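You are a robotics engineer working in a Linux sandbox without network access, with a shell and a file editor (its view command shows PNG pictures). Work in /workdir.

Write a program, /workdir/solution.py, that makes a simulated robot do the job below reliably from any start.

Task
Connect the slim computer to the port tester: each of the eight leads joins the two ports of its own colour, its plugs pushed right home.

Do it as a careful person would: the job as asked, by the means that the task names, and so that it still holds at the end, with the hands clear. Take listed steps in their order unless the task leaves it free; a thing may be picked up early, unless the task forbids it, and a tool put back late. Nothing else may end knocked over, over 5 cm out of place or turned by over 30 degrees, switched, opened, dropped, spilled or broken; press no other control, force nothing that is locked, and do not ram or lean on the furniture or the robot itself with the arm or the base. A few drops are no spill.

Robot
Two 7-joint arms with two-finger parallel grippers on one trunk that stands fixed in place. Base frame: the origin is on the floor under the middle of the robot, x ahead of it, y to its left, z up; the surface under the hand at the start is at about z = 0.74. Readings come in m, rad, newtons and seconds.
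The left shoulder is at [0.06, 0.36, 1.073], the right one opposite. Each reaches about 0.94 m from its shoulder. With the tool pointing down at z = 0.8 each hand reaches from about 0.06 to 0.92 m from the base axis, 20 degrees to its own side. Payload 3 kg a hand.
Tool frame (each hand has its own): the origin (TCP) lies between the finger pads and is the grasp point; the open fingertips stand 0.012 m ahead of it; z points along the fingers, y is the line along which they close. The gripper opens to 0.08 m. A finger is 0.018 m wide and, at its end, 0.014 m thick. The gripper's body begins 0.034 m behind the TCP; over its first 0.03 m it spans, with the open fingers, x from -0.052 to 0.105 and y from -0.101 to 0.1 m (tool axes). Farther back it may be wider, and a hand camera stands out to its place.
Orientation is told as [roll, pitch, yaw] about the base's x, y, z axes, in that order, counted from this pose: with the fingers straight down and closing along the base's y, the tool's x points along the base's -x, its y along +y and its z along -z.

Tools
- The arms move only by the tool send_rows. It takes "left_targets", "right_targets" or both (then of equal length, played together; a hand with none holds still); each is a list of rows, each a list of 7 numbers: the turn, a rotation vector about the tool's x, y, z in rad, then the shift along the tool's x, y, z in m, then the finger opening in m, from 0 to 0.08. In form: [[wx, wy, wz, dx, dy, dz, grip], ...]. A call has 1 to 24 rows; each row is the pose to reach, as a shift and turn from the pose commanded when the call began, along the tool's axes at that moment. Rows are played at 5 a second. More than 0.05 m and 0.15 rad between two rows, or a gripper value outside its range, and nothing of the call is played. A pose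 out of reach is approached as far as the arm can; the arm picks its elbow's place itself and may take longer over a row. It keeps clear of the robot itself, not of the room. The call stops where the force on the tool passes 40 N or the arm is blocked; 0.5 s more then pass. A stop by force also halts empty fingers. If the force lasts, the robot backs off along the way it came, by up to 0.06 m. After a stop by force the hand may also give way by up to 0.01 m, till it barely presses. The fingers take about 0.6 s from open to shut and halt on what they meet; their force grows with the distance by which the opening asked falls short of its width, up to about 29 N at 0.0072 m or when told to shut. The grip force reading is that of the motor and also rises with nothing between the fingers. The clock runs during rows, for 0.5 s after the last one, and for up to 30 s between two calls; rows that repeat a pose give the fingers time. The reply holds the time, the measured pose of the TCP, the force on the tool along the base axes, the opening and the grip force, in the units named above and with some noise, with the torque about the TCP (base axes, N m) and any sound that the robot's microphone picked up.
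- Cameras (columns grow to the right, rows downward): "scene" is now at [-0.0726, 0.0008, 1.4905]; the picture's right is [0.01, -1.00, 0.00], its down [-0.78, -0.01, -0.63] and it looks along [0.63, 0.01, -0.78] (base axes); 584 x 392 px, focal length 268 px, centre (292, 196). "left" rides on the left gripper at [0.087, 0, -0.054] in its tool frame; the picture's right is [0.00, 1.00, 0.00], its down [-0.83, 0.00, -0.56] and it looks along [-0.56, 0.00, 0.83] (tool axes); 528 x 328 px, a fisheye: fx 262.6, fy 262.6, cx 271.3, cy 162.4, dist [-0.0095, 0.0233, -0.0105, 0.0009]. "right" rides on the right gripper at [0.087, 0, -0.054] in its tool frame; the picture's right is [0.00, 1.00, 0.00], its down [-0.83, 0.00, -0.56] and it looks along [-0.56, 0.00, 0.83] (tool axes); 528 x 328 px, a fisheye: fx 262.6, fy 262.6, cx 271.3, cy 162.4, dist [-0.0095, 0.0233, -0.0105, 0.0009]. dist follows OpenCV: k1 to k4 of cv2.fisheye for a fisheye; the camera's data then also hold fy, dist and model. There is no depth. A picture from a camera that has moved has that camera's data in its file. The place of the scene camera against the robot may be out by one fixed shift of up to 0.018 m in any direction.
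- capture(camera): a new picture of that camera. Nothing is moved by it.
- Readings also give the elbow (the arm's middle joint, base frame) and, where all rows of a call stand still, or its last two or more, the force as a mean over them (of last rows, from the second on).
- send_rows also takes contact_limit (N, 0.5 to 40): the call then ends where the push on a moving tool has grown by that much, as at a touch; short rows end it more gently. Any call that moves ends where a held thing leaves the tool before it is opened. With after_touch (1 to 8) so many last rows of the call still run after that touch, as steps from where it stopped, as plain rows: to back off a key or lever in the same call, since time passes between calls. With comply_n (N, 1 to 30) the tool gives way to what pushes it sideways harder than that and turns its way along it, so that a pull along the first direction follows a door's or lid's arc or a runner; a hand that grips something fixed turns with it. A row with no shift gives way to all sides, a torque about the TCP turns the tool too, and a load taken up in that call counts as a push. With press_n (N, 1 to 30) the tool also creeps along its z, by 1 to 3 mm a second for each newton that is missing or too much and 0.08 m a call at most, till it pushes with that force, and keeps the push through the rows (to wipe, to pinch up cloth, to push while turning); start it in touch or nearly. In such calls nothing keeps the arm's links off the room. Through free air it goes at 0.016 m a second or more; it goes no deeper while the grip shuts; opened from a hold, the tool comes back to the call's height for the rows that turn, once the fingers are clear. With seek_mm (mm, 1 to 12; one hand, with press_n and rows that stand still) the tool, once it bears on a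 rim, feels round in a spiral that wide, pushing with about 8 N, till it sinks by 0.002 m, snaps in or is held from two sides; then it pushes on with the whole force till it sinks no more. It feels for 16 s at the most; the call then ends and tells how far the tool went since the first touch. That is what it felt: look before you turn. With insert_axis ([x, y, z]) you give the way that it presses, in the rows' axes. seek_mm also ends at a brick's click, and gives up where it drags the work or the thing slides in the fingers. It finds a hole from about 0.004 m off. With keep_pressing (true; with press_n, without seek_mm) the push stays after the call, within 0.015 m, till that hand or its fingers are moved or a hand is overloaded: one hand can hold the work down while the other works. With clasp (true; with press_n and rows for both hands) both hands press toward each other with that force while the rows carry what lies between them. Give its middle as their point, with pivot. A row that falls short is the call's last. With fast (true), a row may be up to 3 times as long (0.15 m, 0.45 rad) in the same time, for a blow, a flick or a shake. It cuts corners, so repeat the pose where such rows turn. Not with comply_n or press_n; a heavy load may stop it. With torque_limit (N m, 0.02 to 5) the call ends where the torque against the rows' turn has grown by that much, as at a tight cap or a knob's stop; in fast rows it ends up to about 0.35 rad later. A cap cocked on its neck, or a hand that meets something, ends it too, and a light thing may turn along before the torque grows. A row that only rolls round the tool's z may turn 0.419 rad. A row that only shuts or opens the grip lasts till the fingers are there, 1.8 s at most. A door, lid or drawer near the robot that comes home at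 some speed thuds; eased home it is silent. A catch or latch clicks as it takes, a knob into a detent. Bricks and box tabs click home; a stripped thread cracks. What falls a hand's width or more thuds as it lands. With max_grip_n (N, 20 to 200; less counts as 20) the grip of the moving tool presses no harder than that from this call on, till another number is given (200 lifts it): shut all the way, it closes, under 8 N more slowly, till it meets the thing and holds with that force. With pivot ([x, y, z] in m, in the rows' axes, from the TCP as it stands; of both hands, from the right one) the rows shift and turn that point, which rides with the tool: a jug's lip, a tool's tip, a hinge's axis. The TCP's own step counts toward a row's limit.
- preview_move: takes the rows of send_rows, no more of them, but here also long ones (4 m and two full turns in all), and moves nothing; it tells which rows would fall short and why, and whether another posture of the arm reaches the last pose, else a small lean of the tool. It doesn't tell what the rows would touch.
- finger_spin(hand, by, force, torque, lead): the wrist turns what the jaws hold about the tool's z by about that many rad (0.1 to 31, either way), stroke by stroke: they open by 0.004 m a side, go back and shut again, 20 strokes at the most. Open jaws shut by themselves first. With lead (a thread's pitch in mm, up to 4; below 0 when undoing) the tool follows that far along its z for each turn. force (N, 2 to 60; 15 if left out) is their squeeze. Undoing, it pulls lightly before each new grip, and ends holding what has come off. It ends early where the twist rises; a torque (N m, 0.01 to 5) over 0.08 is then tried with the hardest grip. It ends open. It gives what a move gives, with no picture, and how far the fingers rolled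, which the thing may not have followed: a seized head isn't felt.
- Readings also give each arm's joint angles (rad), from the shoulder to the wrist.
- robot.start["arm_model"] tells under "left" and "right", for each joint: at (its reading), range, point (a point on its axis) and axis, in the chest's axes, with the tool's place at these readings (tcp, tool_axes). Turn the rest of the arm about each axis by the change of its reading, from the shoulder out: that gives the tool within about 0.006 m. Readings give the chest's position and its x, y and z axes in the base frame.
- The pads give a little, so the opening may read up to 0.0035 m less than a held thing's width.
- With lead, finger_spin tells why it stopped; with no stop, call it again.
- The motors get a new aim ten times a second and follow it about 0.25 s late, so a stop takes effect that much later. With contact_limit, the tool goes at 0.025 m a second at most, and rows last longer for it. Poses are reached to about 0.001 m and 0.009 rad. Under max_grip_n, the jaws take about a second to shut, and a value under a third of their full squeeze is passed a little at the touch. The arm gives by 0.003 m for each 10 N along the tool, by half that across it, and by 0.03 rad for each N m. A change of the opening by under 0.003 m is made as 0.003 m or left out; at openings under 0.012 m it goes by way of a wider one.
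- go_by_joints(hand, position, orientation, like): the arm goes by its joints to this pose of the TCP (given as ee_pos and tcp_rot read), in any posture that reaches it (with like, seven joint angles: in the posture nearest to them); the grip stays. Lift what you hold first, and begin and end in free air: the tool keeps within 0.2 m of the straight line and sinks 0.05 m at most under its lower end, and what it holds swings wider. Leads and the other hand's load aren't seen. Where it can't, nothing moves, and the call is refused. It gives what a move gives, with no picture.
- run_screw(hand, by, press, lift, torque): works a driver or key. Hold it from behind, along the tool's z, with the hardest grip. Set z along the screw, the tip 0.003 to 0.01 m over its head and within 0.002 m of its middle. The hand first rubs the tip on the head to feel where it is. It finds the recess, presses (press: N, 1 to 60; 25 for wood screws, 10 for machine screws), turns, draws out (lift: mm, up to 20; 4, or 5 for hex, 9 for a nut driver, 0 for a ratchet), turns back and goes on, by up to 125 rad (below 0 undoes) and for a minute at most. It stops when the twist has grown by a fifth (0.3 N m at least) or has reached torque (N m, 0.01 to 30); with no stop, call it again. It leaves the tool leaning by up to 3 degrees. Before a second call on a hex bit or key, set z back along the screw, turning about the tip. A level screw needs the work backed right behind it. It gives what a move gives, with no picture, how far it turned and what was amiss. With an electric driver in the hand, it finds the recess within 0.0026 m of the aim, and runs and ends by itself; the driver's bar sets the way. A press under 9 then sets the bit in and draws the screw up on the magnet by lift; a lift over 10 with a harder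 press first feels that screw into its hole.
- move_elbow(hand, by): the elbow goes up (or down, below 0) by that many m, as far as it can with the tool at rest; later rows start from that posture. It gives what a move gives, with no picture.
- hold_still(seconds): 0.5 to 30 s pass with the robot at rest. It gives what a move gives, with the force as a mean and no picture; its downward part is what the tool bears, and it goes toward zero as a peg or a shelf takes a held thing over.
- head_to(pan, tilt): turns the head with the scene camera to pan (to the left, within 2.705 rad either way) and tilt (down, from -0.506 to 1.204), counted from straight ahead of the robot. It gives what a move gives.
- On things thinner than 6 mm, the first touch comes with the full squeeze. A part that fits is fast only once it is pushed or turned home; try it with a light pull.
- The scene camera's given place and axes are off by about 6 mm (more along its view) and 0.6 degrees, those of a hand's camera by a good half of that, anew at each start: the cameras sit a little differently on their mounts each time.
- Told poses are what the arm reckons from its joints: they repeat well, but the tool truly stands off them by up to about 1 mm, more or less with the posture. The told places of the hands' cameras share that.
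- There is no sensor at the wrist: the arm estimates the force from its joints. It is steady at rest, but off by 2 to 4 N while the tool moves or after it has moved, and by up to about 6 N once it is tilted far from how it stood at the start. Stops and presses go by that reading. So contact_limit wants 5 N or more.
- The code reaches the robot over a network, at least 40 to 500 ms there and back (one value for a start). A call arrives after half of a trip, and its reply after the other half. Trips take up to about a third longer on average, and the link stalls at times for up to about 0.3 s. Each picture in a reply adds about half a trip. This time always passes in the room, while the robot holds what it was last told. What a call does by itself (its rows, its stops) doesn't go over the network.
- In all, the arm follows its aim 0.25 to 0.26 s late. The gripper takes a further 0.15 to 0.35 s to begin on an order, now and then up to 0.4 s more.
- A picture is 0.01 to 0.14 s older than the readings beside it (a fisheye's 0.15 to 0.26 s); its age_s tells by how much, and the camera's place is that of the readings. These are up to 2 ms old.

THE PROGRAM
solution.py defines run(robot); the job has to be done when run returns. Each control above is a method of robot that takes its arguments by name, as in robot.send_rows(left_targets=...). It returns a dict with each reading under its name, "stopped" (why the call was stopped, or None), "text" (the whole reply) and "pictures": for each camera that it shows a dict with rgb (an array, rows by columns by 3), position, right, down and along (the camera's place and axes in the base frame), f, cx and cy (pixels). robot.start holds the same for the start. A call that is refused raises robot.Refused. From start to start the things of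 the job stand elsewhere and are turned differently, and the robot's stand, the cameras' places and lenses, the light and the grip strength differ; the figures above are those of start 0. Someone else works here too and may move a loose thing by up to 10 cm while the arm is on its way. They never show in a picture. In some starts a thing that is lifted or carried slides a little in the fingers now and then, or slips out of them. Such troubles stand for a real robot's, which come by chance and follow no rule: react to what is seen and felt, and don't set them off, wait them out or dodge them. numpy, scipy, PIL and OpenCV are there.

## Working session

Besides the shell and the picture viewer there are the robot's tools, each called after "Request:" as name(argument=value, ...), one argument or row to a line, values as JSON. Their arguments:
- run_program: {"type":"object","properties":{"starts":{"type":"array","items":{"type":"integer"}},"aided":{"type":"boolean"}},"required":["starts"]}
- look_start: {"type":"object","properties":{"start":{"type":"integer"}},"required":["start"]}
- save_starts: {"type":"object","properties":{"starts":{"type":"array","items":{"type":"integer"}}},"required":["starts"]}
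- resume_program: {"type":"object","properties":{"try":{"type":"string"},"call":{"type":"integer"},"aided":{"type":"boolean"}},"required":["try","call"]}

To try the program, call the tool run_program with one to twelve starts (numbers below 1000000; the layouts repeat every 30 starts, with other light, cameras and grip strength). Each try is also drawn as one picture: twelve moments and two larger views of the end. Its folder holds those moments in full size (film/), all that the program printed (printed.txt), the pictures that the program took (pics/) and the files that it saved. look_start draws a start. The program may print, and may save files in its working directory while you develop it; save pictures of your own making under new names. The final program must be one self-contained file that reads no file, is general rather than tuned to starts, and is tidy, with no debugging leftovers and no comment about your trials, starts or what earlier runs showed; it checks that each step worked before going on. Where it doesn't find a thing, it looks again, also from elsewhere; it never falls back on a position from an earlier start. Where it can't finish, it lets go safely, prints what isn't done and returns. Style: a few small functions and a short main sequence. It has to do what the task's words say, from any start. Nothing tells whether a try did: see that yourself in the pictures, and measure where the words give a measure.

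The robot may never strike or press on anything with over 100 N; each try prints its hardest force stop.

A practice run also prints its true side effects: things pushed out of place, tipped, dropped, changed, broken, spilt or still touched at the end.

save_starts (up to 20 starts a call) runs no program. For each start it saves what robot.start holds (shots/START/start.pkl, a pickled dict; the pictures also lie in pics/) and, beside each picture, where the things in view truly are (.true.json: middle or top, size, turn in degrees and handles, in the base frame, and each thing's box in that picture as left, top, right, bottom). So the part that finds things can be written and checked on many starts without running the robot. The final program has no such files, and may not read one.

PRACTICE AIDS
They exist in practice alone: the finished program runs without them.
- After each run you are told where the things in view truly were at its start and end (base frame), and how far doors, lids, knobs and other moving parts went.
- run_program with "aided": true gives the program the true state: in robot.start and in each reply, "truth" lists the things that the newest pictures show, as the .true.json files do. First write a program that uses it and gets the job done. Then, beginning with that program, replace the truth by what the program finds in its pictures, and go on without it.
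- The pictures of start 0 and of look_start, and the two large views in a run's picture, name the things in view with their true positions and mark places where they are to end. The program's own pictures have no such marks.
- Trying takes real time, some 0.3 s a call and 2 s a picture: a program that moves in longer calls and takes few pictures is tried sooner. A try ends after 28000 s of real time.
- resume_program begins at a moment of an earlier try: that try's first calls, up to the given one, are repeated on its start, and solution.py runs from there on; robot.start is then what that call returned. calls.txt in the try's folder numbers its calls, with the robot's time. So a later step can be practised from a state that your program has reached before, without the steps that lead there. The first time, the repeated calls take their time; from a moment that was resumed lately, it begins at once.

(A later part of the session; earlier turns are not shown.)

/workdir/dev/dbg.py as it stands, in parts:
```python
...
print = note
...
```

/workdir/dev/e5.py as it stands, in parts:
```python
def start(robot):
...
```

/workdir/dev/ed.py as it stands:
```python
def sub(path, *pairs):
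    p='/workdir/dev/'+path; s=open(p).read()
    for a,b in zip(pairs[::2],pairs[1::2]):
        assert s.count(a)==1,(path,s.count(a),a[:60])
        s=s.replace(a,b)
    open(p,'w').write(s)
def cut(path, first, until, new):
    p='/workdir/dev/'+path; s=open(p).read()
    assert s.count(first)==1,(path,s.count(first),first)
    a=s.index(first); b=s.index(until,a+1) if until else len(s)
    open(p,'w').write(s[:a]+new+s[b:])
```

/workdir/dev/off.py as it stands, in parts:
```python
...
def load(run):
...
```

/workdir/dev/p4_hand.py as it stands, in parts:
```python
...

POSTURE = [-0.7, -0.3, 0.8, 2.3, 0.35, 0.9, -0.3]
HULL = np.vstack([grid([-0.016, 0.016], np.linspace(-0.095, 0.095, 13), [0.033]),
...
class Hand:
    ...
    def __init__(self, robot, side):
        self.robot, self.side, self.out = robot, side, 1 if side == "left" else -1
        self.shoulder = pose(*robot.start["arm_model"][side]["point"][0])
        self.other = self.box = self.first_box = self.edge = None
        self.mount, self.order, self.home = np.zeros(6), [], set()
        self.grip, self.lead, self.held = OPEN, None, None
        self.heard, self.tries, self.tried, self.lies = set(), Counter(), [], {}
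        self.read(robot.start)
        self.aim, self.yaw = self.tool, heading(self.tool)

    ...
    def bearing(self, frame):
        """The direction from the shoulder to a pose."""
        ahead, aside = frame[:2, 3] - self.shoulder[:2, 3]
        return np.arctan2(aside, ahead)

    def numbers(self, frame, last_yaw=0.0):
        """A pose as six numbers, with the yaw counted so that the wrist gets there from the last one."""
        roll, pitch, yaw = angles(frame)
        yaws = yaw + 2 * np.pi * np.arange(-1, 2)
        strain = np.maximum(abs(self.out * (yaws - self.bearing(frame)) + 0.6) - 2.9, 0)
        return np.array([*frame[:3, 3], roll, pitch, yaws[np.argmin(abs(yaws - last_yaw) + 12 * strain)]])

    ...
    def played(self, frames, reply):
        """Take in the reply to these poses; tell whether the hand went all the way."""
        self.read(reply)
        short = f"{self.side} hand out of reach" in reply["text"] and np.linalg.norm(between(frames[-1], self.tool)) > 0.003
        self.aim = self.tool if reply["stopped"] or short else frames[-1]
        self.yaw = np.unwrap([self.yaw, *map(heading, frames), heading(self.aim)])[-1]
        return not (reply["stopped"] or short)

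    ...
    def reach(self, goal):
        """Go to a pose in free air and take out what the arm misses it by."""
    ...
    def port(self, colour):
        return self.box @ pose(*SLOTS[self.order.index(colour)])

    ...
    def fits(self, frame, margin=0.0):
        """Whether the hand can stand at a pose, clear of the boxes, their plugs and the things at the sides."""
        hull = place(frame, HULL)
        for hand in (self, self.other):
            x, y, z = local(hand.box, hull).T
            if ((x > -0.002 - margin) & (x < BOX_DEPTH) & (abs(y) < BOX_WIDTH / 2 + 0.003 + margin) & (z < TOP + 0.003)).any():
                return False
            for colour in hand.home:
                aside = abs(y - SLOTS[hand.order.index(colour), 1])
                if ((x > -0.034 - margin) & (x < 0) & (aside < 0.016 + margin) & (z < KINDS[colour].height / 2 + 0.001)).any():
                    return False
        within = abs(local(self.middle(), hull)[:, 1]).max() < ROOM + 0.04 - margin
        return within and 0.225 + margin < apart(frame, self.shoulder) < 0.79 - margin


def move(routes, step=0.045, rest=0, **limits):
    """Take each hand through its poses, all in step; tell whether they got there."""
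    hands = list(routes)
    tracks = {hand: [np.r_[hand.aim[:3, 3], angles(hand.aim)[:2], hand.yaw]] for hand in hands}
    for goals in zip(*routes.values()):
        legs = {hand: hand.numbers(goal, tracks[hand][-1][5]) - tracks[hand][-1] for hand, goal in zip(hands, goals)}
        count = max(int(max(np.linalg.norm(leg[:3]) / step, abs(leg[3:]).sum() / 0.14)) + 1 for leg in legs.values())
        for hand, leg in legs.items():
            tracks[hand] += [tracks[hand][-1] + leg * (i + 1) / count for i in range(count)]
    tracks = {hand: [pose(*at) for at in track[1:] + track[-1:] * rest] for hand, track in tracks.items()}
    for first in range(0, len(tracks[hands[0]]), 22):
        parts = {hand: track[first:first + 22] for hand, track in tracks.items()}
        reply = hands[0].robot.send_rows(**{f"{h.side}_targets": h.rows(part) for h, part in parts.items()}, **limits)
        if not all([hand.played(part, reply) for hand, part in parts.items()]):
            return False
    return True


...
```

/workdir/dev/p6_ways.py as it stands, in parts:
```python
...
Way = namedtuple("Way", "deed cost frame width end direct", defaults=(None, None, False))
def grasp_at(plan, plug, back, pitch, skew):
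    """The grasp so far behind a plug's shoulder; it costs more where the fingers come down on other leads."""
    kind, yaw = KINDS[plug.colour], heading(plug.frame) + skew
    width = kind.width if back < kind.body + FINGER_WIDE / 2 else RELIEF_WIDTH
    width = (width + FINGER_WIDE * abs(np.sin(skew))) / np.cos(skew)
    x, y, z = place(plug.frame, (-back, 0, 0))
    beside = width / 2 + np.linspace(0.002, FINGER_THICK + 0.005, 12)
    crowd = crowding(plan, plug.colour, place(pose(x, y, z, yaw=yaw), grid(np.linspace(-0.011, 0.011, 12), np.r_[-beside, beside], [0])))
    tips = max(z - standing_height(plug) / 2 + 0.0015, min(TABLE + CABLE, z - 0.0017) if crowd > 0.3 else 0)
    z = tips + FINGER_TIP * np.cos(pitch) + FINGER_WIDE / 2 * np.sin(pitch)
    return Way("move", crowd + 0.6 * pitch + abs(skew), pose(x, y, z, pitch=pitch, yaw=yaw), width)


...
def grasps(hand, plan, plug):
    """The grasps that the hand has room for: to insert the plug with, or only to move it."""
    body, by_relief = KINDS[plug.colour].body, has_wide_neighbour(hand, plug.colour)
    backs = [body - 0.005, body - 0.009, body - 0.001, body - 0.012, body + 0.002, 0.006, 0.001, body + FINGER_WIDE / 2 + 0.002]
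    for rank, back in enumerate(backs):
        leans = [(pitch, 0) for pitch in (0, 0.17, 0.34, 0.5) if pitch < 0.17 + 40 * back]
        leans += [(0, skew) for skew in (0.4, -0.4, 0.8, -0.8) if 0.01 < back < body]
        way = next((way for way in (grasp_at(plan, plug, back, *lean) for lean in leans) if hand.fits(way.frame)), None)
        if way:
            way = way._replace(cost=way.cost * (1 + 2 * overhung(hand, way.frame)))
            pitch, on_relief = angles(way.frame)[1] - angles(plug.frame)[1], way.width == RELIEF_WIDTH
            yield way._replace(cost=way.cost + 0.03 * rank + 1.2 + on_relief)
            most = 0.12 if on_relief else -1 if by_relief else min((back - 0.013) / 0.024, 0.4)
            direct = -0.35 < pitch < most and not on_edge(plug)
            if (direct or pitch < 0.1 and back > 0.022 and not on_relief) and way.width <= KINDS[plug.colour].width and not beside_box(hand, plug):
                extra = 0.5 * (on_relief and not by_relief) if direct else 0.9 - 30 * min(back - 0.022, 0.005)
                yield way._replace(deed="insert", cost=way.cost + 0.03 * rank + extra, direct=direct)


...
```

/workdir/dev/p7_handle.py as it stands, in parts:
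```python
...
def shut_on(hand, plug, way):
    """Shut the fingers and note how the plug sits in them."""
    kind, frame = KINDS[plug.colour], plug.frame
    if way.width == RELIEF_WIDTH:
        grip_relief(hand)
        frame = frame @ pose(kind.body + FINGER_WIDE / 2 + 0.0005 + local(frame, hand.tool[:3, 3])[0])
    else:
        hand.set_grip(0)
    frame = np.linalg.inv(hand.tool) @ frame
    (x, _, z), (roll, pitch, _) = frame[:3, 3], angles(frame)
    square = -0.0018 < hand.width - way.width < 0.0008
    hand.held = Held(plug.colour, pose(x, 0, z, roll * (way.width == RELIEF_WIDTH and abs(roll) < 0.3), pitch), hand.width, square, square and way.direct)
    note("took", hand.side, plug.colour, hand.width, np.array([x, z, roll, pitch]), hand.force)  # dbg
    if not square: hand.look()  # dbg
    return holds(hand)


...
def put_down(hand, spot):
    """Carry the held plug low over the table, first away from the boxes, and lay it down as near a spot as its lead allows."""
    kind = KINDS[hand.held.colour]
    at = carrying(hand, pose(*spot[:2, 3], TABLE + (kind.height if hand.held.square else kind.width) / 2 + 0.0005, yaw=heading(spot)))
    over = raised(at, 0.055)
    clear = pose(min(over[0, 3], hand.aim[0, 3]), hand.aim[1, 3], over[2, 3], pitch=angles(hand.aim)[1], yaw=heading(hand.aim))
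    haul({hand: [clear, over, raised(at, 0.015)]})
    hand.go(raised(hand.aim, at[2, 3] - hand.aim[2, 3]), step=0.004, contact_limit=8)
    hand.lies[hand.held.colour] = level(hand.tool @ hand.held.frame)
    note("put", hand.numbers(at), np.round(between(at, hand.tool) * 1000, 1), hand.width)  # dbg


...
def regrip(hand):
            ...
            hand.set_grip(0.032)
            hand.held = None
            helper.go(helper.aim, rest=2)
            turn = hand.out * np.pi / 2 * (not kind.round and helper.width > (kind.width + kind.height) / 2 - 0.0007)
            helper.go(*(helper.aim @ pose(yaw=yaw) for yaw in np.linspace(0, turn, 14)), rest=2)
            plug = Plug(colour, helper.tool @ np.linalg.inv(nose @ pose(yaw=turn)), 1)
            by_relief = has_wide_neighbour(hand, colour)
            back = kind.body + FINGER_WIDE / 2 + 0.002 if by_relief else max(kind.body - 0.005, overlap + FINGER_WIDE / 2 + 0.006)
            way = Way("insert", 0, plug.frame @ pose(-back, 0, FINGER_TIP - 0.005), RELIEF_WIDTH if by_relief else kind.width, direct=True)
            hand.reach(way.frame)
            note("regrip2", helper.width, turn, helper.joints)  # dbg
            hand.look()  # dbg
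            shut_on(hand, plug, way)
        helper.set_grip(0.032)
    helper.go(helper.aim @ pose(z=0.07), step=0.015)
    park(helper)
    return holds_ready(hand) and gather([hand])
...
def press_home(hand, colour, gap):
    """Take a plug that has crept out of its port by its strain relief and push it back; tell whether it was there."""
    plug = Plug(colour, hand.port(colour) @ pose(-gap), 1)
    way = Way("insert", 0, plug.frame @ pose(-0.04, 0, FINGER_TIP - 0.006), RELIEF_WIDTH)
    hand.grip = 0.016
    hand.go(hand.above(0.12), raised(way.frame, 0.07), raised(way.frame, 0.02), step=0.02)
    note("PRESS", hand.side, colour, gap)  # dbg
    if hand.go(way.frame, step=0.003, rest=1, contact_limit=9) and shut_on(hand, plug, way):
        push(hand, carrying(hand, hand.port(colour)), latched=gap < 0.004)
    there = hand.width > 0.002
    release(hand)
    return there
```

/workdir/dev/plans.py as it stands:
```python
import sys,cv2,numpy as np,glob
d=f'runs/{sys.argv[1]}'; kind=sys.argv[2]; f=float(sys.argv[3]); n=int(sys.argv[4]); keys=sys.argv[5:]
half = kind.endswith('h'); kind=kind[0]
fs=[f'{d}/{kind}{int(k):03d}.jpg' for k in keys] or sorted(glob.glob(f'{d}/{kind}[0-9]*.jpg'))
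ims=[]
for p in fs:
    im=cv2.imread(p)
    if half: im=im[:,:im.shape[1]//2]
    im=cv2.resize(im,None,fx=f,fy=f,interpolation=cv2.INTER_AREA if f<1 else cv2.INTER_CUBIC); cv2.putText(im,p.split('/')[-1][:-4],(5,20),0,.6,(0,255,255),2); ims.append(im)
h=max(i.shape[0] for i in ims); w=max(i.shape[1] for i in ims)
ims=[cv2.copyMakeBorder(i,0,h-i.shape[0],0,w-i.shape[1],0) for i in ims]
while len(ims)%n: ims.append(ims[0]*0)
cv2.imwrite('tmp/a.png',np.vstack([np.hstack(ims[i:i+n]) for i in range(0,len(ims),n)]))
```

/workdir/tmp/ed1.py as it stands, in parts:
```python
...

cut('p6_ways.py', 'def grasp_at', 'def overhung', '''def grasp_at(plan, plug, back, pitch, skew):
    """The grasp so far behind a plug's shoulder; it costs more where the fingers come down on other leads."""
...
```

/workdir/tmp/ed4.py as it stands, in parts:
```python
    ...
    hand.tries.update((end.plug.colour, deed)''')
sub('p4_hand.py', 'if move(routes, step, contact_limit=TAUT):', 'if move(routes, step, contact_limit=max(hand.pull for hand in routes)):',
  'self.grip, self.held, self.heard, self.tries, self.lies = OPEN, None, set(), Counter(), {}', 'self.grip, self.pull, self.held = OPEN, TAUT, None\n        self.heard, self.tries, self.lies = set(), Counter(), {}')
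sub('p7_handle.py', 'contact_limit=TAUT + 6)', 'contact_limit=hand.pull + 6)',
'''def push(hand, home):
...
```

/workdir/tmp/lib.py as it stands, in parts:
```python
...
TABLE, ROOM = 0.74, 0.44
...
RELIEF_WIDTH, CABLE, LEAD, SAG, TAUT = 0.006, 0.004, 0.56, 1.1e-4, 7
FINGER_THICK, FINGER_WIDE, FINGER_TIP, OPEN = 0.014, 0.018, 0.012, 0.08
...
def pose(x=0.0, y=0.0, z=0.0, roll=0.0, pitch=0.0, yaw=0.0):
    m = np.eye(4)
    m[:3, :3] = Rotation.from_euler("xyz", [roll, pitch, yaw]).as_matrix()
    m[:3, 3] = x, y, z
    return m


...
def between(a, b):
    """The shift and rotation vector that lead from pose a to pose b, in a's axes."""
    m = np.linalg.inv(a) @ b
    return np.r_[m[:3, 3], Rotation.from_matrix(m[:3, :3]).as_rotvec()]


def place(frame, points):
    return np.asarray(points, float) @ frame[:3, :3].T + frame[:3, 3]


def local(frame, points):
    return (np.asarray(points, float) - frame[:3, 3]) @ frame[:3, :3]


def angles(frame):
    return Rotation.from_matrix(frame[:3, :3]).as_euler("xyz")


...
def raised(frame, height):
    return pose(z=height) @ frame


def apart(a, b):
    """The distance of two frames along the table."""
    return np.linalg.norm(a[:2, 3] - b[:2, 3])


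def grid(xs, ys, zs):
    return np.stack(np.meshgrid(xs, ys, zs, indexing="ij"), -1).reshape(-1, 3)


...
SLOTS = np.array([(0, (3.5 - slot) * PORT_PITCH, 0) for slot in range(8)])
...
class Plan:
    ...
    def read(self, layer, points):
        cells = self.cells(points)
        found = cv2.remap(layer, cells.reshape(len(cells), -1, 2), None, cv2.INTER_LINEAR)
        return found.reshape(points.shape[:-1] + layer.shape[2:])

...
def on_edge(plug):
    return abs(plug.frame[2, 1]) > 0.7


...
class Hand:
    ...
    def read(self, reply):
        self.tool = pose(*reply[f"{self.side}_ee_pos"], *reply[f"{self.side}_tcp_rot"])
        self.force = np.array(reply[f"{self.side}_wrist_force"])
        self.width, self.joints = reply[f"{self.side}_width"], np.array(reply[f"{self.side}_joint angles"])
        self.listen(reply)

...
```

```bash
cd /workdir; cat dev/p8_main.py; cat dev/e7.py; cat dev/dbg.py; cat dev/mk.sh dev/res.sh dev/j.sh
```

```text
# ---------------------------------------------------------------- the job

End = namedtuple("End", "hand plug way")


def loose_plugs(hands, plan, plugs, colour):
    """Each hand's loose plug of a lead. One that isn't seen is taken to be where its cable goes out of sight."""
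    free = [hand for hand in hands if colour not in hand.home]
    likely = sorted((plug for plug in plugs if free and plug.colour == colour),
                    key=lambda plug: -plug.score - 0.7 * min(cable_of(plan, plug)[1].max(), 0.45))
    seen = sorted(likely[:len(free)], key=lambda plug: -plug.frame[1, 3])
    if len(seen) < len(free) and seen and local(hands[0].middle(), seen[0].frame[:3, 3])[1] < 0:
        free.reverse()
    found = dict(zip(free, seen))
    for hand in free:
        if hand not in found:
            points, along = trace(plan, colour, hand.other.lead_end(colour))
            found[hand] = Plug(colour, pose(*points[along.argmax()], yaw=heading(hand.box) + hand.out * np.pi / 2) @ pose(0.04), 0)
        hand.lies[colour] = found[hand].frame
    return found


def loose_ends(hands, plan, plugs):
    """The loose plugs that a hand can get at, each with the best way."""
    for colour in COLOURS:
        found = loose_plugs(hands, plan, plugs, colour)
        cramped = len(found) == 2 and apart(*(plug.frame for plug in found.values())) < 0.42
        for hand, plug in found.items():
            ways = [*grasps(hand, plan, plug), *rakes(hand, plan, plug)] if plug.score else []
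            way = cheapest(hand, plug, [*ways, *tugs(hand, plan, plug)], cramped)
            note("  end", colour, hand.side, round(plug.score, 2), np.round([*local(hand.middle(), plug.frame[:3, 3])[:2], heading(plug.frame)], 3), *((way.deed, round(way.cost, 2)) if way else ["NO WAY"]))  # dbg
            if way:
                yield End(hand, plug, way)


def job_cost(job, ends):
    """First a lead that is half in, then whatever frees a plug from the boxes, then the easy and near leads."""
    hand, plug, way = job[0]
    ahead, aside, _ = local(hand.middle(), [end.plug.frame[:3, 3] for end in job]).T
    cost = max(end.way.cost + 4 * max(1.1 - end.plug.score, 0) for end in job) - 4 * abs(aside).mean() - 3 * ahead.max()
    cost -= 8 * (plug.colour in hand.other.home) + 4 * beside_box(hand, plug) + 1.2 * (ahead.max() > -0.145)
    if way.deed != "insert":
        return cost - 5 * (ahead.max() > -0.125)
    return cost + 0.7 * any(end.plug.colour != plug.colour and local(hand.middle(), end.plug.frame[:3, 3])[0] > -0.145
                            and end.hand.out * local(end.hand.port(plug.colour), end.plug.frame[:3, 3])[1] < 0.07 for end in ends)


def next_job(hands, plan, plugs):
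    """The ends to take next: all the loose ends of one lead, or one end that has to be freed first."""
    ends = list(loose_ends(hands, plan, plugs))
    jobs = [[end] for end in ends if end.way.deed != "insert"]
    for colour in COLOURS:
        ready = [end for end in ends if end.plug.colour == colour and end.way.deed == "insert"]
        if ready and len(ready) == sum(colour not in hand.home for hand in hands):
            jobs.append(sorted(ready, key=lambda end: -end.way.cost))
    return min(jobs, key=lambda job: job_cost(job, ends), default=None)


def take_up(end, plan):
    """Look closely at a plug and lift it, or draw it into the open; tell whether it is held to be inserted."""
    hand, plug, way = end
    note("JOB", hand.side, plug.colour, way.deed, round(way.cost, 2))  # dbg
    if way.deed != "tug":
        plug, near = examine(hand, plug)
        doubts = hand.tries[end.plug.colour, "look"]
        unsure = plug is None or plug.score < 0.65 - 0.04 * doubts
        hand.tries[end.plug.colour, "look"] += unsure
        if plug is None or unsure and not doubts:
            way = None
        else:
            way = cheapest(hand, plug, [*grasps(hand, near, plug), *rakes(hand, plan, plug)], way.deed != "insert" or unsure)
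        note("WAY", way and (way.deed, round(way.cost, 2), way.width, np.round(between(level(plug.frame), way.frame)[[0, 2, 4]], 4)))  # dbg
    hand.lead = end.plug.colour
    hand.tries.update((hand.lead, deed) for deed in ({end.way.deed, way.deed} if way else ["insert", "move", "rake"]))
    hand.tried.append((way or end.way).frame)
    if way and way.deed == "rake":
        rake(hand, way)
    elif way and way.deed == "tug":
        tug(hand, way, free_spot(hand, plan, plug.colour))
    elif way and seize(hand, plug, way):
        return haul({hand: [raised(hand.aim, 0.03)]}) and holds(hand) and way.deed == "insert"
    return False


def lay_aside(hand, plan):
    if holds(hand):
        put_down(hand, free_spot(hand, plan, hand.held.colour))
    let_go(hand)


def do_job(job, plan):
    """Take the ends and plug them in; one that will not go in is gripped anew with the help of the other hand."""
    hands = [end.hand for end in job]
    park(hands[0].other)
    taken = all(take_up(end, plan) for end in job) and gather(hands)
    if taken:
        hands = [hand for hand in hands if not (holds_ready(hand) and plug_in(hand))]
    for hand in hands:
        helped = taken and not hand.other.held
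        if not (helped and any(holds(hand) and regrip(hand) and plug_in(hand) for _ in range(2))):
            lay_aside(hand, plan)


def inspect(hand):
    """Look at each plug that was put in and push back those that have crept out; tell whether all were right home."""
    park(hand.other)
    gaps = {colour: look_at_port(hand, colour) for colour in hand.order if colour in hand.home}
    faults = [colour for colour, gap in gaps.items() if gap is None or gap > 0.0011 and hand.tries[colour, "press"] < 2]
    for colour in faults:
        hand.tries[colour, "press"] += 1
        if gaps[colour] is None or not press_home(hand, colour, gaps[colour]):
            hand.home.remove(colour)
    hand.heard.clear()
    return not faults


def advance(hands):
    """Look, and do one step of the job; tell whether there may be more to do."""
    plan, plugs = survey(hands)
    if any(ease_back(hand, plan, plugs) for hand in hands):
        return True
    job = next_job(hands, plan, plugs)
    if job is None or any("pop" in hand.heard for hand in hands):
        intact = all([inspect(hand) for hand in hands])
        return job is not None or not intact
    do_job(job, plan)
    checkpoint(hands)  # dbg
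    return True


def find_box(hand):
    if not any(study_box(hand, look) for look in box_looks(hand)):
        raise Stuck(f"No box with eight coloured ports is seen on the {hand.side}.")
    park(hand)


def run(robot):
    hands = left, right = Hand(robot, "left"), Hand(robot, "right")
    left.other, right.other = right, left
    try:
        park(*hands)
        for hand in hands:
            if not resumed(hands):  # dbg
                find_box(hand)
        find_edge(hands)
        for _ in range(LIMIT):
            if not advance(hands):
                break
    except (Stuck, robot.Refused) as trouble:
        print("Stopped:", trouble)
        for hand in hands:
            hand.set_grip(max(hand.width, 0.03))
    park(*hands)
    for hand in hands:
        missing = [colour for colour in COLOURS if colour not in hand.home]
        if missing:
            print(f"Not plugged in on the {hand.side}:", ", ".join(missing))


LIMIT, SCENES, RESUME = 60, False, None


# ---- development wrapper
import pickle as _pk, time as _tm, traceback as _tb
np.set_printoptions(precision=4, suppress=True, linewidth=170)
_LOG = open("log.txt", "w")
_PICS = {}
_STATE = {"calls": 0, "t": 0.0, "last": {}}
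_print = print
def note(*a):
    _print(f"[{_STATE['calls']} t={_STATE['t']:.0f} p{len(_PICS)}]", *a, file=_LOG, flush=True)
class _Spy:
    def __init__(s, r): s._r = r; s.start = r.start; s.Refused = r.Refused; _STATE["last"] = r.start
    def __getattr__(s, name):
        f = getattr(s._r, name)
        def call(**kw):
            rep = f(**kw); _STATE["calls"] += 1
            if name == "capture":
                c = kw["camera"]; p = dict(rep["pictures"][c]); l = _STATE["last"]
                if c != "scene": p.update(tcp=l[c + "_ee_pos"], rot=l[c + "_tcp_rot"], w=l[c + "_width"])
                p["truth"] = rep.get("truth"); p["side"] = c
                _PICS[f"{len(_PICS)}"] = p
            elif "time" in rep and "left_ee_pos" in rep:
                _STATE["t"] = rep["time"]; _STATE["last"] = rep
                odd = [l for l in rep["text"].split("\n") if l and not l.startswith(("left_", "right_", "time", "chest", "head", "truth", "left j", "right j", "stops so"))]
                if odd: note("   reply:", " | ".join(odd)[:400])
            return rep
        return call
_run = run
def run(robot):
    try: _run(_Spy(robot))
    except Exception: _print(_tb.format_exc()[-1500:])
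    finally: _pk.dump(_PICS, open("pics.pkl", "wb"))
print = note
def dump_plan(plan, plugs):
    im = np.uint8(np.clip(plan.rgb / plan.sum, 0, 255)).copy()
    tints = np.array([k.tint for k in KINDS.values()]); tints[0] = (0, 1.4, 1.4)
    im2 = np.uint8(np.clip(plan.like @ tints * 170, 0, 255))
    im = np.ascontiguousarray(im[::-1, ::-1]); im2 = np.ascontiguousarray(im2[::-1, ::-1])
    for p in plugs:
        kd = KINDS[p.colour]
        uv = np.array(im.shape[1::-1]) - 1 - plan.cells(place(p.frame, [(0, kd.width / 2, 0), (-kd.body, kd.width / 2, 0), (-kd.body, -kd.width / 2, 0), (0, -kd.width / 2, 0), (kd.tip, 0, 0)]))
        cv2.polylines(im2, [np.int32(uv * 8)], True, (255, 255, 255), 1, cv2.LINE_AA, 3)
        cv2.putText(im2, f"{p.colour[:3]}{p.score:.2f}", tuple(np.int32(uv[0] + (-20, -12))), 0, .4, (255, 255, 255), 1)
    tag = "s" if plan.step > 0.0009 else "e"
    cv2.imwrite(f"{tag}{len(_PICS):03d}.jpg", np.hstack([im, im2])[..., ::-1], [1, 92])
def snap_scene(hand):
    if SCENES: hand.robot.capture(camera="scene")
def checkpoint(hands):
    note("CHECKPOINT", _STATE["calls"], [(h.mount.round(6).tolist(), h.numbers(h.box).round(6).tolist(), h.order, sorted(h.home)) for h in hands])
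def resumed(hands):
    if not RESUME: return False
    for h, (m, b, o, home) in zip(hands, RESUME):
        h.mount, h.box, h.order, h.home = np.array(m), pose(*b), o, set(home); h.first_box = h.box
    return True
#!/bin/bash
cd /workdir
out=""
for f in dev/p[0-9]_*.py; do [ -n "$out" ] && out+=$'\n\n\n'; out+="$(cat $f)"; done
echo "$out" > tmp/lib.py
cp tmp/lib.py solution.py
[ -n "$1" ] && cat dev/$1.py >> solution.py
cat dev/dbg.py >> solution.py
python3 -m py_compile solution.py
#!/bin/bash
# res.sh RUN CALL LIMIT : build for resuming at a checkpoint
cd /workdir
R=$(grep "CHECKPOINT $2 " runs/$1/log.txt | sed "s/.*CHECKPOINT $2 //")
[ -z "$R" ] && { echo no such checkpoint; exit 1; }
printf "\n\nLIMIT, SCENES, RESUME = $3, False, %s\n" "$R" > dev/e9.py
dev/mk.sh e9
#!/bin/bash
cd /workdir; python3 dev/jobs.py "$@" | grep -v -E "^ +[0-9]+ (table|overlap)" | sed -E 's/stopped in row /stop/g; s/ \((left|right) hand\)//g; s/: the force on the tool changed by as m[a-z ]*/ soft/g; s/: the force on the tool passed its l[a-z ]*/ HARD/g; s/hand out of reach[^>]*/far/g; s/: the held thing left the t[^>]*/ LOST/g; s/^( +[0-9]+ (left|right) [0-9.]+ [a-z]+) \[[^]]*\]/\1/' | cut -c1-${W:-250}
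```

```bash
cd /workdir; ls shots; ls runs | tr '\n' ' '; echo; python3 - <<'E'
import pickle,numpy as np
s=pickle.load(open('shots/0/start.pkl','rb'))
print(s['arm_model']['left']['point'][:3], s['chest position'])
E
for r in runs/042_*; do echo $r; grep -E "^\[[0-9]+ t=[0-9]+ p[0-9]+\] (left|right) [0-9.]+ [a-z]{20,}" $r/log.txt | sed -E 's/.*\] (left|right) [0-9.]+ [a-z]+ \[[^]]*\] (\[[^]]*\]).*/\1 \2/'; done; cat runs/042_*/log.txt | grep "reply:" | sed -E 's/.*reply: //; s/[0-9.]+/N/g' | cut -c1-140 | sort | uniq -c | sort -rn | head -30
```

```text
0
1
10
11
2
3
4
5
6
7
8
9
002_start1 003_start0 004_start0 005_start0 006_start0 007_start0 008_start30 008_start31 008_start32 008_start33 008_start34 008_start35 008_start36 008_start37 008_start38 008_start39 008_start40 008_start41 009_start31 009_start33 009_start34 010_start31 010_start34 010_start38 011_start37 012_start67 013_start68 014_start60 015_start60 016_start60 017_start60 017_start64 018_start60 018_start66 019_start66 020_start60 021_start60 022_start60 023_start60 024_start90 024_start96 025_start90 026_start90 027_start90 028_start90 029_start91 029_start93 030_start91 031_start91 032_start91 033_start94 033_start95 034_start92 034_start97 034_start98 034_start99 035_start98 036_start98 037_start100 037_start101 037_start120 037_start126 037_start127 037_start129 038_start150 038_start151 038_start155 038_start156 038_start160 038_start161 039_start100 039_start101 039_start120 039_start125 039_start126 039_start127 040_start100 041_start100 042_start12 042_start13 042_start14 042_start15 042_start16 042_start17 042_start18 042_start19 
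[[0.06, 0.36, 0.0], [0.06, 0.36, 0.0], [-0.0471, 0.3773, 0.2968]] [0.0003, -0.0001, 1.0731]
runs/042_start12
left [ 0.761   0.2797  0.7813 -0.0057  0.0016  0.0712]
right [ 0.7603 -0.0245  0.7819  0.0033  0.002  -0.0702]
runs/042_start13
left [ 0.7058  0.177   0.7809 -0.0006  0.0005  0.0176]
right [ 0.7072 -0.1258  0.7817 -0.0011 -0.0017  0.0578]
runs/042_start14
left [0.6019 0.2157 0.781  0.0013 0.0024 0.1534]
right [ 0.6004 -0.0864  0.7814 -0.0007  0.0048 -0.0849]
runs/042_start15
left [ 0.623   0.2204  0.7814 -0.0031 -0.0026  0.0008]
right [ 0.6125 -0.0799  0.7822 -0.0034  0.0019  0.0627]
runs/042_start16
left [0.7945 0.1671 0.7856 0.0026 0.0203 0.0631]
right [ 0.8069 -0.1322  0.7828 -0.0001 -0.0016  0.0337]
runs/042_start17
left [0.7645 0.1258 0.7812 0.0032 0.0031 0.0101]
right [ 0.7482 -0.1722  0.7818  0.0002  0.0042 -0.0412]
runs/042_start18
left [ 0.7418  0.2215  0.7815  0.0012  0.0001 -0.0114]
right [ 0.7431 -0.084   0.7819 -0.0012  0.0037  0.0651]
runs/042_start19
left [ 0.7378  0.1279  0.7811 -0.0008  0.0015  0.0814]
right [ 0.7425 -0.1645  0.7818  0.0012  0.002  -0.0381]
    127 heard: snap
     75 right hand out of reach, approached as far as the arm can: row N (row N: the arm is stretched; short by N m and N rad)
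     42 left hand out of reach, approached as far as the arm can: row N (row N: the arm is stretched; short by N m and N rad)
     34 stopped in row N (right hand): the force on the tool changed by as much as was asked; the commanded pose now lies on the row's line, as far 
     21 left hand out of reach, approached as far as the arm can: row N (row N: the arm is stretched; short by N m and N rad) | right hand out of re
     12 left hand out of reach, approached as far as the arm can: row N (row N: joint N at its end (N is at the shoulder); short by N m and N rad)
      7 right hand out of reach, approached as far as the arm can: row N (row N: joint N at its end (N is at the shoulder); short by N m and N rad)
      4 stopped in row N (right hand): the force on the tool passed its limit at N N (the readings are from after the stop); the commanded pose is n
      4 heard: pop
      2 stopped in row N (left hand): the force on the tool changed by as much as was asked; the commanded pose now lies on the row's line, as far a
      2 heard: thud
      1 stopped in row N (right hand): the held thing left the tool; the commanded pose is now the measured one
      1 stopped in row N (left hand): the held thing left the tool; the commanded pose is now the measured one
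      1 heard: pop, pop
```

```bash
cd /workdir; cp -r dev old/v9 2>/dev/null; python3 - <<'E'
import re,glob,sys,numpy as np
sys.path.insert(0,'tmp')
from lib import *
L={}
for r in sorted(glob.glob('runs/0[34]*')):
    lay=int(r.split('start')[1])%30
    try: t=open(r+'/log.txt').read()
    except: continue
    for m in re.finditer(r'\] (left|right) [0-9.]+ [a-z]{20,} \[[^]]*\] \[([^]]*)\]',t):
        L[lay,m.group(1)]=np.array(m.group(2).split(),float)
def stretch(frame,out):
    x,y,z=local(frame,(0.06,0.36*out,1.073))
    return np.hypot(np.hypot(x,y)-0.088,z-0.207)
for k in sorted(L):
    b=pose(*L[k]); out=1 if k[1]=='left' else -1
    res=[]
    for lean in (0,-0.12,-0.24,-0.36):
        res.append(max(stretch(b@pose(*s)@pose(-0.023+0.012,0,0.007,pitch=lean),out) for s in SLOTS))
    print(k,L[k][[0,1,5]],np.round(res,3))
E
```

```text
(0, 'left') [ 0.6147  0.1837 -0.0591] [0.525 0.505 0.487 0.473]
(0, 'right') [ 0.6087 -0.1244 -0.1106] [0.564 0.547 0.532 0.519]
(1, 'left') [0.7558 0.2102 0.1446] [0.666 0.646 0.627 0.612]
(1, 'right') [ 0.7724 -0.0804  0.0035] [0.716 0.697 0.679 0.663]
(2, 'left') [ 0.6119  0.1107 -0.0149] [0.563 0.545 0.528 0.514]
(2, 'right') [ 0.6008 -0.1856 -0.1448] [0.53  0.513 0.497 0.484]
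(4, 'left') [ 0.6225  0.2207 -0.0088] [0.52  0.5   0.483 0.468]
(4, 'right') [ 0.5995 -0.0767  0.0538] [0.571 0.552 0.536 0.521]
(5, 'left') [ 0.6228  0.2199 -0.0014] [0.522 0.502 0.484 0.469]
(5, 'right') [ 0.6201 -0.073  -0.0225] [0.594 0.576 0.561 0.547]
(6, 'left') [0.7007 0.1143 0.1432] [0.651 0.633 0.617 0.603]
(6, 'right') [ 0.7098 -0.1818  0.049 ] [0.611 0.591 0.572 0.556]
(7, 'left') [ 0.6683  0.1624 -0.025 ] [0.584 0.564 0.546 0.532]
(7, 'right') [ 0.6694 -0.1337 -0.0116] [0.602 0.583 0.566 0.551]
(8, 'left') [0.7576 0.2257 0.057 ] [0.65  0.63  0.611 0.595]
(8, 'right') [ 0.7562 -0.0801  0.0826] [0.695 0.674 0.656 0.64 ]
(9, 'left') [0.7275 0.226  0.0088] [0.617 0.596 0.577 0.562]
(9, 'right') [ 0.7556 -0.075   0.0281] [0.702 0.682 0.664 0.649]
(10, 'left') [0.6113 0.1012 0.0889] [0.578 0.561 0.545 0.532]
(10, 'right') [ 0.5941 -0.1838 -0.1799] [0.529 0.511 0.496 0.483]
(11, 'left') [0.6945 0.1657 0.1523] [0.623 0.605 0.588 0.574]
(11, 'right') [ 0.7079 -0.1306 -0.0404] [0.64  0.621 0.604 0.589]
(12, 'left') [0.761  0.2797 0.0712] [0.638 0.617 0.598 0.582]
(12, 'right') [ 0.7603 -0.0245 -0.0702] [0.74  0.722 0.706 0.692]
(13, 'left') [0.7058 0.177  0.0176] [0.616 0.596 0.578 0.563]
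(13, 'right') [ 0.7072 -0.1258  0.0578] [0.632 0.612 0.594 0.578]
(14, 'left') [0.6019 0.2157 0.1534] [0.52  0.502 0.486 0.472]
(14, 'right') [ 0.6004 -0.0864 -0.0849] [0.577 0.56  0.545 0.532]
(15, 'left') [0.623  0.2204 0.0008] [0.521 0.501 0.484 0.469]
(15, 'right') [ 0.6125 -0.0799  0.0627] [0.576 0.558 0.541 0.527]
(16, 'left') [0.7945 0.1671 0.0631] [0.709 0.688 0.669 0.653]
(16, 'right') [ 0.8069 -0.1322  0.0337] [0.72  0.699 0.68  0.664]
(17, 'left') [0.7645 0.1258 0.0101] [0.69  0.67  0.652 0.636]
(17, 'right') [ 0.7482 -0.1722 -0.0412] [0.659 0.639 0.621 0.605]
(18, 'left') [ 0.7418  0.2215 -0.0114] [0.629 0.608 0.59  0.574]
(18, 'right') [ 0.7431 -0.084   0.0651] [0.683 0.663 0.645 0.629]
(19, 'left') [0.7378 0.1279 0.0814] [0.672 0.653 0.635 0.621]
(19, 'right') [ 0.7425 -0.1645 -0.0381] [0.656 0.636 0.618 0.603]
```

```bash
cd /workdir; W=220 dev/j.sh 042_start16 | head -70
```

```text
== 042_start16
   20 left 4.9 blaredbluwhiyelgrepinora [0.7945 0.1671 0.7856 0.0026 0.0203 0.0631] 0.17 [1. 1. 1. 1. 1. 1. 1. 1.]
   39 right 4.9 blublayelredpinwhioragre [0.8069 -0.1322 0.7828 -0.0001 -0.0016 0.0337] 0.13 [1. 1. 1. 1. 1. 0.7 1. 1.]
   58 shoved [-7.5 0.7 -3.1] [-20.3 1.9 3.5]
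 BOXl162[30.4, 4.1, -0.3, -63.0] <left far>
   74 shoved [-9.2 -1.6 -3.5] [-26.8 -1.3 3.1]
 <right far>
 <left far> <left far>
   85 shoved [-28.9 49.5 97.7] [0.1 1.3 -0.5]
 <left far> <left far> <left far>
99 p46 Lgre move 1.3: <left far> fit0.82 move(1.36 b25 p0.17) w8.8 <stop4 LOST> TAUT <stop12 soft> put
 <left far>
125 p53 Rblu move 1.55: NOWAY
 <left far>
141 p59 Rblu move 2.39: NOWAY
156 p65 Rgre rake 3.8: NOWAY
171 p71 Rblu move 4.15: NOWAY
187 p77 Lyel insert 0.0: fit0.9 insert(0.0 b21) w14.4
197 p79 Ryel insert 0.0: fit0.89 insert(0.0 b21) w14.4 e-1.0/-0.006 OK-0.0 e-0.5/-0.004 ~ OK1.8 <right far>
257 p87 Lpin rake 1.8: fit0.79 up[-0.6, 4.4] rake len0.037 <right far>
 <left far>
280 p95 Rblu rake 5.2: fit0.89 rake len0.067 <right far>
 <left far>
303 p103 Rgre rake 5.1: fit0.81 rake dn2.0 len0.082 <right far>
 <left far>
326 p111 Rgre rake 6.1: fit0.81 rake len0.079 <right far>
 <left far>
349 p119 Rora insert 1.0: fit0.82 insert(1.0 b21) dn1.4 w8.8
358 p121 Lora insert 0.0: fit0.83 insert(0.0 b21) w8.6 e0.5/-0.075 OK0.5 off [-1.1 -0.9 -4.1] e-1.1/0.014 <left far> OK-0.2 <right far>
417 p129 Lpin insert 1.0: fit0.79 insert(1.0 b21) w8.8
427 p131 Rpin insert 0.0: fit0.79 insert(0.0 b21) w8.8 e-0.3/0.037 ~ OK-0.0 e-0.0/-0.034 ~ OK2.0 <right far>
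 <left far>
485 p139 Rred insert 0.21: fit0.9 insert(0.81 b27) w19.2
494 p141 Lred insert 0.0: fit0.91 insert(0.0 b23) w19.2 e-0.6/-0.001 OK0.9 regrip 0.0104 regrip2 0.0104 r6.0 w6.0 e0.6/-0.003 OK0.8 <left far>
569 p151 Rblu insert 2.4: fit0.89 insert(2.4 b23) w15.2
578 p153 Lblu insert 0.21: fit0.89 insert(0.21 b39) r5.8 w5.8 e-0.4/-0.003 OK2.2 e-0.7/-0.013 x-7.1 OK0.3 <right far>
643 p162 Lbla insert 0.21: fit0.87 insert(0.21 b41) r6.0 w6.0
654 p164 Rbla insert 0.0: fit0.85 insert(0.0 b25) w10.8 e-1.1/0.158 OK1.1 e-0.1/-0.088 OK2.1 <right far>
710 p172 Lwhi insert 0.21: <left far> <left far> NOWAY <left far> TAUT <left far> TAUT <left far> TAUT <left far> TAUT <left far> <right far>
743 p182 Lwhi insert 1.61: fit0.86 insert(1.61 b27) w15.2
752 p184 Rwhi insert 0.0: fit0.84 up[1.2, 2.5] insert(0.0 b23) w15.2 e0.8/0.0 OK1.7 regrip 0.0084 regrip2 0.0084 r6.0 w6.0 e-0.2/0.001 ~ OK0.6 <right far>
 <left far>
826 p194 Rgre rake 12.03: fit0.64 rake dn2.3 len0.104 <pop> <stop7 soft> TAUT <stop3 soft> TAUT <pop, pop> <right far>
 [seat left white None] <left far> <left far> <left far> <right far> <right far> [seat right black 7.2] [seat right white None] [seat right orange None]
   888 PRESS right black 0.007200000000000003
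 r4.6 r5.2 r6.0 w6.0 ~ <right far>
 <left far>
921 p222 Rora insert 0.92: <right far> fit0.81 insert(1.51 b37) r5.8 w5.8 e4.6/0.129 regrip 0.0092 regrip2 0.0092 w9.0 e2.3/0.026 OK-1.8 <left far>
980 p232 Rwhi move 1.2: fit0.89 move(1.2 b23) w15.2 put <thud> <right far>
 noway:Rwhi
1004 p238 Lwhi move 2.0: fit0.9 move(2.0 b23) w15.2 put <right far> <left far>
1034 p248 Rgre rake 11.74: fit0.8 rake <pop> dn6.7 len0.102 <pop> <right far> <left far>
 <left far> <left far> <right far> <right far> [seat right red None] [seat right pink 1.0] [seat right orange None] <left far> <left far>
1102 p280 Rora move 1.32: <right far> <right far> fit0.81 up[9.3, 10.2] move(1.26 b25) w8.8 put <right far> <left far>
1132 p290 Rred insert 1.01: fit0.88 insert(1.01 b39) r5.8 w5.8 e0.0/0.008 OK0.4 <right far> <left far>
1176 p301 Rora insert 1.6: fit0.82 insert(1.6 b21) <right far> <left far>
1206 p313 Rora move 2.13: fit0.82 up[1.1, 2.3] move(2.09 b14) <left far> <left far>
1236 p325 Rora insert 2.52: fit0.82 insert(2.52 b28) w9.0 e0.0/-0.035 OK1.6 <right far> <left far> <right far>
1280 p336 Rwhi tug 2.98: <right far> <right far> TAUT <right far> TAUT <right far> TAUT <right far> TAUT <right far> <right far> <left far>
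1312 p348 Rwhi tug 3.86: tug 0.003 <stop18 soft> TAUT <left far> <left far>
1342 p359 Rwhi move 2.83: fit0.82 up[1.7, 2.9] move(2.8 b23) w15.2 put <right far> <left far>
1372 p370 Rgre rake 14.38: fit0.81 rake <pop> dn6.7 len0.099 <right far> <right far>
 noway:Lwhi <left far> [seat left pink 4.6] <left far>
   1414 PRESS left pink 0.004600000000000003
 r5.2 r6.0 w6.0 ~ <right far> <right far> <right far> [seat right red None] <right far> <left far>
 noway:Lwhi
1459 p402 Rred move 1.35: fit0.85 up[0.7, 3.6] move(1.35 b6) <stop6 soft> dn10.2 <right far> <left far>
 noway:Lwhi
1489 p414 Rred insert 2.81: <right far> fit0.86 up[0.8, 4.0] move(2.09 b16) w19.4 put <right far> <left far>
 noway:Lwhi
```

```bash
cd /workdir; python3 - <<'E'
import sys; sys.path.insert(0,'/workdir/dev')
from ed import *
sub('p4_hand.py',
'''        self.shoulder = pose(*robot.start["arm_model"][side]["point"][0])
''','''        self.shoulder = pose(*np.add(robot.start["chest position"], robot.start["arm_model"][side]["point"][0]))
''',
'''    def numbers(self, frame, last_yaw=0.0):''','''    def reaches(self, frame, margin=0.005):
        """Whether the arm is long enough for a pose, going by where its wrist would be."""
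        x, y, z = local(frame, self.shoulder[:3, 3])
        return np.hypot(np.hypot(x, y) - WRIST[0], z - WRIST[1]) < ARM - margin

    def leaning(self, frame):
        """The pose, leaning toward the shoulder as far as it must to be within reach."""
        pivot = pose(*frame[:3, 3], yaw=self.bearing(frame))
        leaned = (pivot @ pose(pitch=-lean) @ np.linalg.inv(pivot) @ frame for lean in np.arange(0, 0.6, 0.02))
        return next((option for option in leaned if self.reaches(option, 0)), frame)

    def numbers(self, frame, last_yaw=0.0):''',
'''        short = f"{self.side} hand out of reach" in reply["text"] and np.linalg.norm(between(frames[-1], self.tool)) > 0.003
''','''        short = "out of reach" in reply["text"] and np.linalg.norm(between(frames[-1], self.tool)) > 0.003
''',
'''        return within and 0.225 + margin < apart(frame, self.shoulder) < 0.79 - margin''',
'''        return within and apart(frame, self.shoulder) > 0.225 + margin and self.reaches(frame, 0.005 + margin)''',
'''hand.numbers(goal, tracks[hand][-1][5])''','''hand.numbers(hand.leaning(goal), tracks[hand][-1][5])''',
'''POSTURE = [-0.7, -0.3, 0.8, 2.3, 0.35, 0.9, -0.3]''','''ARM, WRIST, POSTURE = 0.716, (0.088, 0.207), [-0.7, -0.3, 0.8, 2.3, 0.35, 0.9, -0.3]''')
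sub('p6_ways.py',
'''    x, y, z = place(plug.frame, (-back, 0, 0))
''','''    x, y, z = place(plug.frame, (FINGER_TIP * min(pitch, 0) - back, 0, 0))
''',
'''    z = tips + FINGER_TIP * np.cos(pitch) + FINGER_WIDE / 2 * np.sin(pitch)
    return Way("move", crowd + 0.6 * pitch + abs(skew), pose(x, y, z, pitch=pitch, yaw=yaw), width)
''','''    z = tips + FINGER_TIP * np.cos(pitch) + FINGER_WIDE / 2 * abs(np.sin(pitch))
    return Way("move", crowd + 0.6 * abs(pitch) + abs(skew), pose(x, y, z, pitch=pitch, yaw=yaw), width)


def reaches_port(hand, colour, grasp):
    """Whether the hand can push a plug home with a grasp that is given in the plug's frame."""
    return hand.reaches(hand.port(colour) @ pose(0.012) @ grasp)


def upright_grasp(hand, colour, back):
    """The most upright grasp (in the plug's frame) so far behind its shoulder with which the hand reaches the port."""
    options = [pose(-back, 0, -0.005, pitch=pitch) @ pose(z=FINGER_TIP) for pitch in (0, -0.11, -0.22, -0.33)]
    return next((grasp for grasp in options if reaches_port(hand, colour, pose(0.003) @ grasp)), options[-1])
''',
'''        leans = [(pitch, 0) for pitch in (0, 0.17, 0.34, 0.5) if pitch < 0.17 + 40 * back]
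''','''        needed = angles(upright_grasp(hand, plug.colour, back))[1]
        leans = [(pitch, 0) for pitch in (needed, 0, 0.17, 0.34, 0.5) if pitch < 0.17 + 40 * back]
''',
'''            direct = -0.35 < pitch < most and not on_edge(plug)
''','''            direct = -0.4 < pitch < most and not on_edge(plug) and reaches_port(hand, plug.colour, np.linalg.inv(plug.frame) @ way.frame)
''')
sub('p7_handle.py',
'''        frame = frame @ pose(kind.body + FINGER_WIDE / 2 + 0.0005 + local(frame, hand.tool[:3, 3])[0])
''','''        finger_fronts = place(hand.tool, grid([FINGER_WIDE / 2], [0], [0, -FINGER_TIP]))
        frame = frame @ pose(kind.body + 0.0005 + local(frame, finger_fronts)[:, 0].max())
''',
'''    over = raised(at, 0.055)
''','''    at = raised(at, max(TABLE + 0.0015 - place(at, grid([-FINGER_WIDE / 2, FINGER_WIDE / 2], [0], [-FINGER_TIP]))[:, 2].min(), 0))
    over = raised(at, 0.055)
''',
'''plug.frame @ pose(-back, 0, FINGER_TIP - 0.005), RELIEF_WIDTH if''','''plug.frame @ upright_grasp(hand, colour, back), RELIEF_WIDTH if''',
'''plug.frame @ pose(-0.04, 0, FINGER_TIP - 0.006), RELIEF_WIDTH)''','''raised(plug.frame @ upright_grasp(hand, colour, 0.04), -0.001), RELIEF_WIDTH)''')
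sub('p8_main.py','gap > 0.0011','gap > 0.0015')
E
dev/mk.sh e7; sed -n 1,14p runs/042_start16/log.txt | cut -c1-200; grep -n "overlap\|shoved" runs/042_start16/log.txt | head -12; python3 dev/plans.py 042_start16 sh 1.2 1 18 27 38; python3 -c "
import pickle;s=pickle.load(open('shots/0/start.pkl','rb'));print([k for k in s])"
```

```text
[20 t=36 p8] left 4.9 blaredbluwhiyelgrepinora [-1.6 -1.3  0.  -6.   5.1 -9.5] [0.7945 0.1671 0.7856 0.0026 0.0203 0.0631] 0.17 [1. 1. 1. 1. 1. 1. 1. 1.]
[39 t=73 p16] right 4.9 blublayelredpinwhioragre [-2.4  1.9  1.  -0.8  1.8 -4.6] [ 0.8069 -0.1322  0.7828 -0.0001 -0.0016  0.0337] 0.13 [1.  1.  1.  1.  1.  0.7 1.  1. ]
[43 t=81 p18] table edge [0.4887 0.0175 0.74   0.     0.     0.    ] 430.35837
[49 t=87 p22] box left 178 [-0.   0.1  0.4 -0.1  0.4  0.5] 0.88
[49 t=87 p22] box right 211 [-0.1 -0.7 -0.3  1.6  0.  -0.1] 0.86
[55 t=96 p26] overlap left [-39.8  52.7   4.2  35.9]
[58 t=112 p26] shoved [-7.5  0.7 -3.1] [-20.3   1.9   3.5]
[65 t=121 p30] box left 162 [ 30.4   4.1  -0.3  -4.5  -1.4 -63. ] 0.82
[65 t=121 p30] box right 213 [-0.   0.2  0.  -1.1 -0.3 -0.4] 0.87
[66 t=127 p30]    reply: left hand out of reach, approached as far as the arm can: row 4 (row 4: the arm is stretched; short by 0.022 m and 0.0 rad) | right hand out of reach, approached as far as the
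[71 t=131 p34] overlap left [-49.8  14.3   3.4   5.4]
[74 t=144 p34] shoved [-9.2 -1.6 -3.5] [-26.8  -1.3   3.1]
[79 t=153 p36]    reply: right hand out of reach, approached as far as the arm can: row 5 (row 5: the arm is stretched; short by 0.007 m and 0.0 rad)
[81 t=153 p38] box left 179 [-0.4  0.6 -0.3  1.4  0.1  2.5] 0.86
6:[55 t=96 p26] overlap left [-39.8  52.7   4.2  35.9]
7:[58 t=112 p26] shoved [-7.5  0.7 -3.1] [-20.3   1.9   3.5]
11:[71 t=131 p34] overlap left [-49.8  14.3   3.4   5.4]
12:[74 t=144 p34] shoved [-9.2 -1.6 -3.5] [-26.8  -1.3   3.1]
16:[81 t=153 p38] overlap left [-57.   12.1   2.9   5.6]
19:[85 t=167 p38] shoved [-28.9  49.5  97.7] [ 0.1  1.3 -0.5]
25:[98 t=183 p46] overlap left [-8.8 14.4  3.2  5.9]
26:[98 t=183 p46] overlap right [-49.5 -16.7  -0.1  10. ]
58:[123 t=253 p53] overlap left [-54.7   6.1   3.6   6. ]
59:[123 t=253 p53] overlap right [-49.5 -43.2   0.9  10. ]
84:[139 t=301 p59] overlap left [-54.6   3.5   3.4   6.3]
85:[139 t=301 p59] overlap right [-50.1 -43.5   1.3  10. ]
['stopped', 'text', 'time', 'left_ee_pos', 'left_tcp_rot', 'left_wrist_force', 'left_moment', 'left_width', 'left_gripper_force', 'left_joint angles', 'left_elbow', 'right_ee_pos', 'right_tcp_rot', 'right_wrist_force', 'right_moment', 'right_width', 'right_gripper_force', 'right_joint angles', 'right_elbow', 'chest position', 'chest axes', 'head pan, tilt', 'pictures', 'arm_model'][ WARN:0@0.018] global loadsave.cpp:275 findDecoder imread_('runs/042_start16/s018.jpg'): can't open/read file: check file path/integrity
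Traceback (most recent call last):
  File "/workdir/dev/plans.py", line 8, in <module>
    if half: im=im[:,:im.shape[1]//2]
                      ^^^^^^^^
AttributeError: 'NoneType' object has no attribute 'shape'
```

```bash
cd /workdir; python3 dev/plans.py 042_start16 sh 1.0 1 026 034 046
```

```text
(no output)
```

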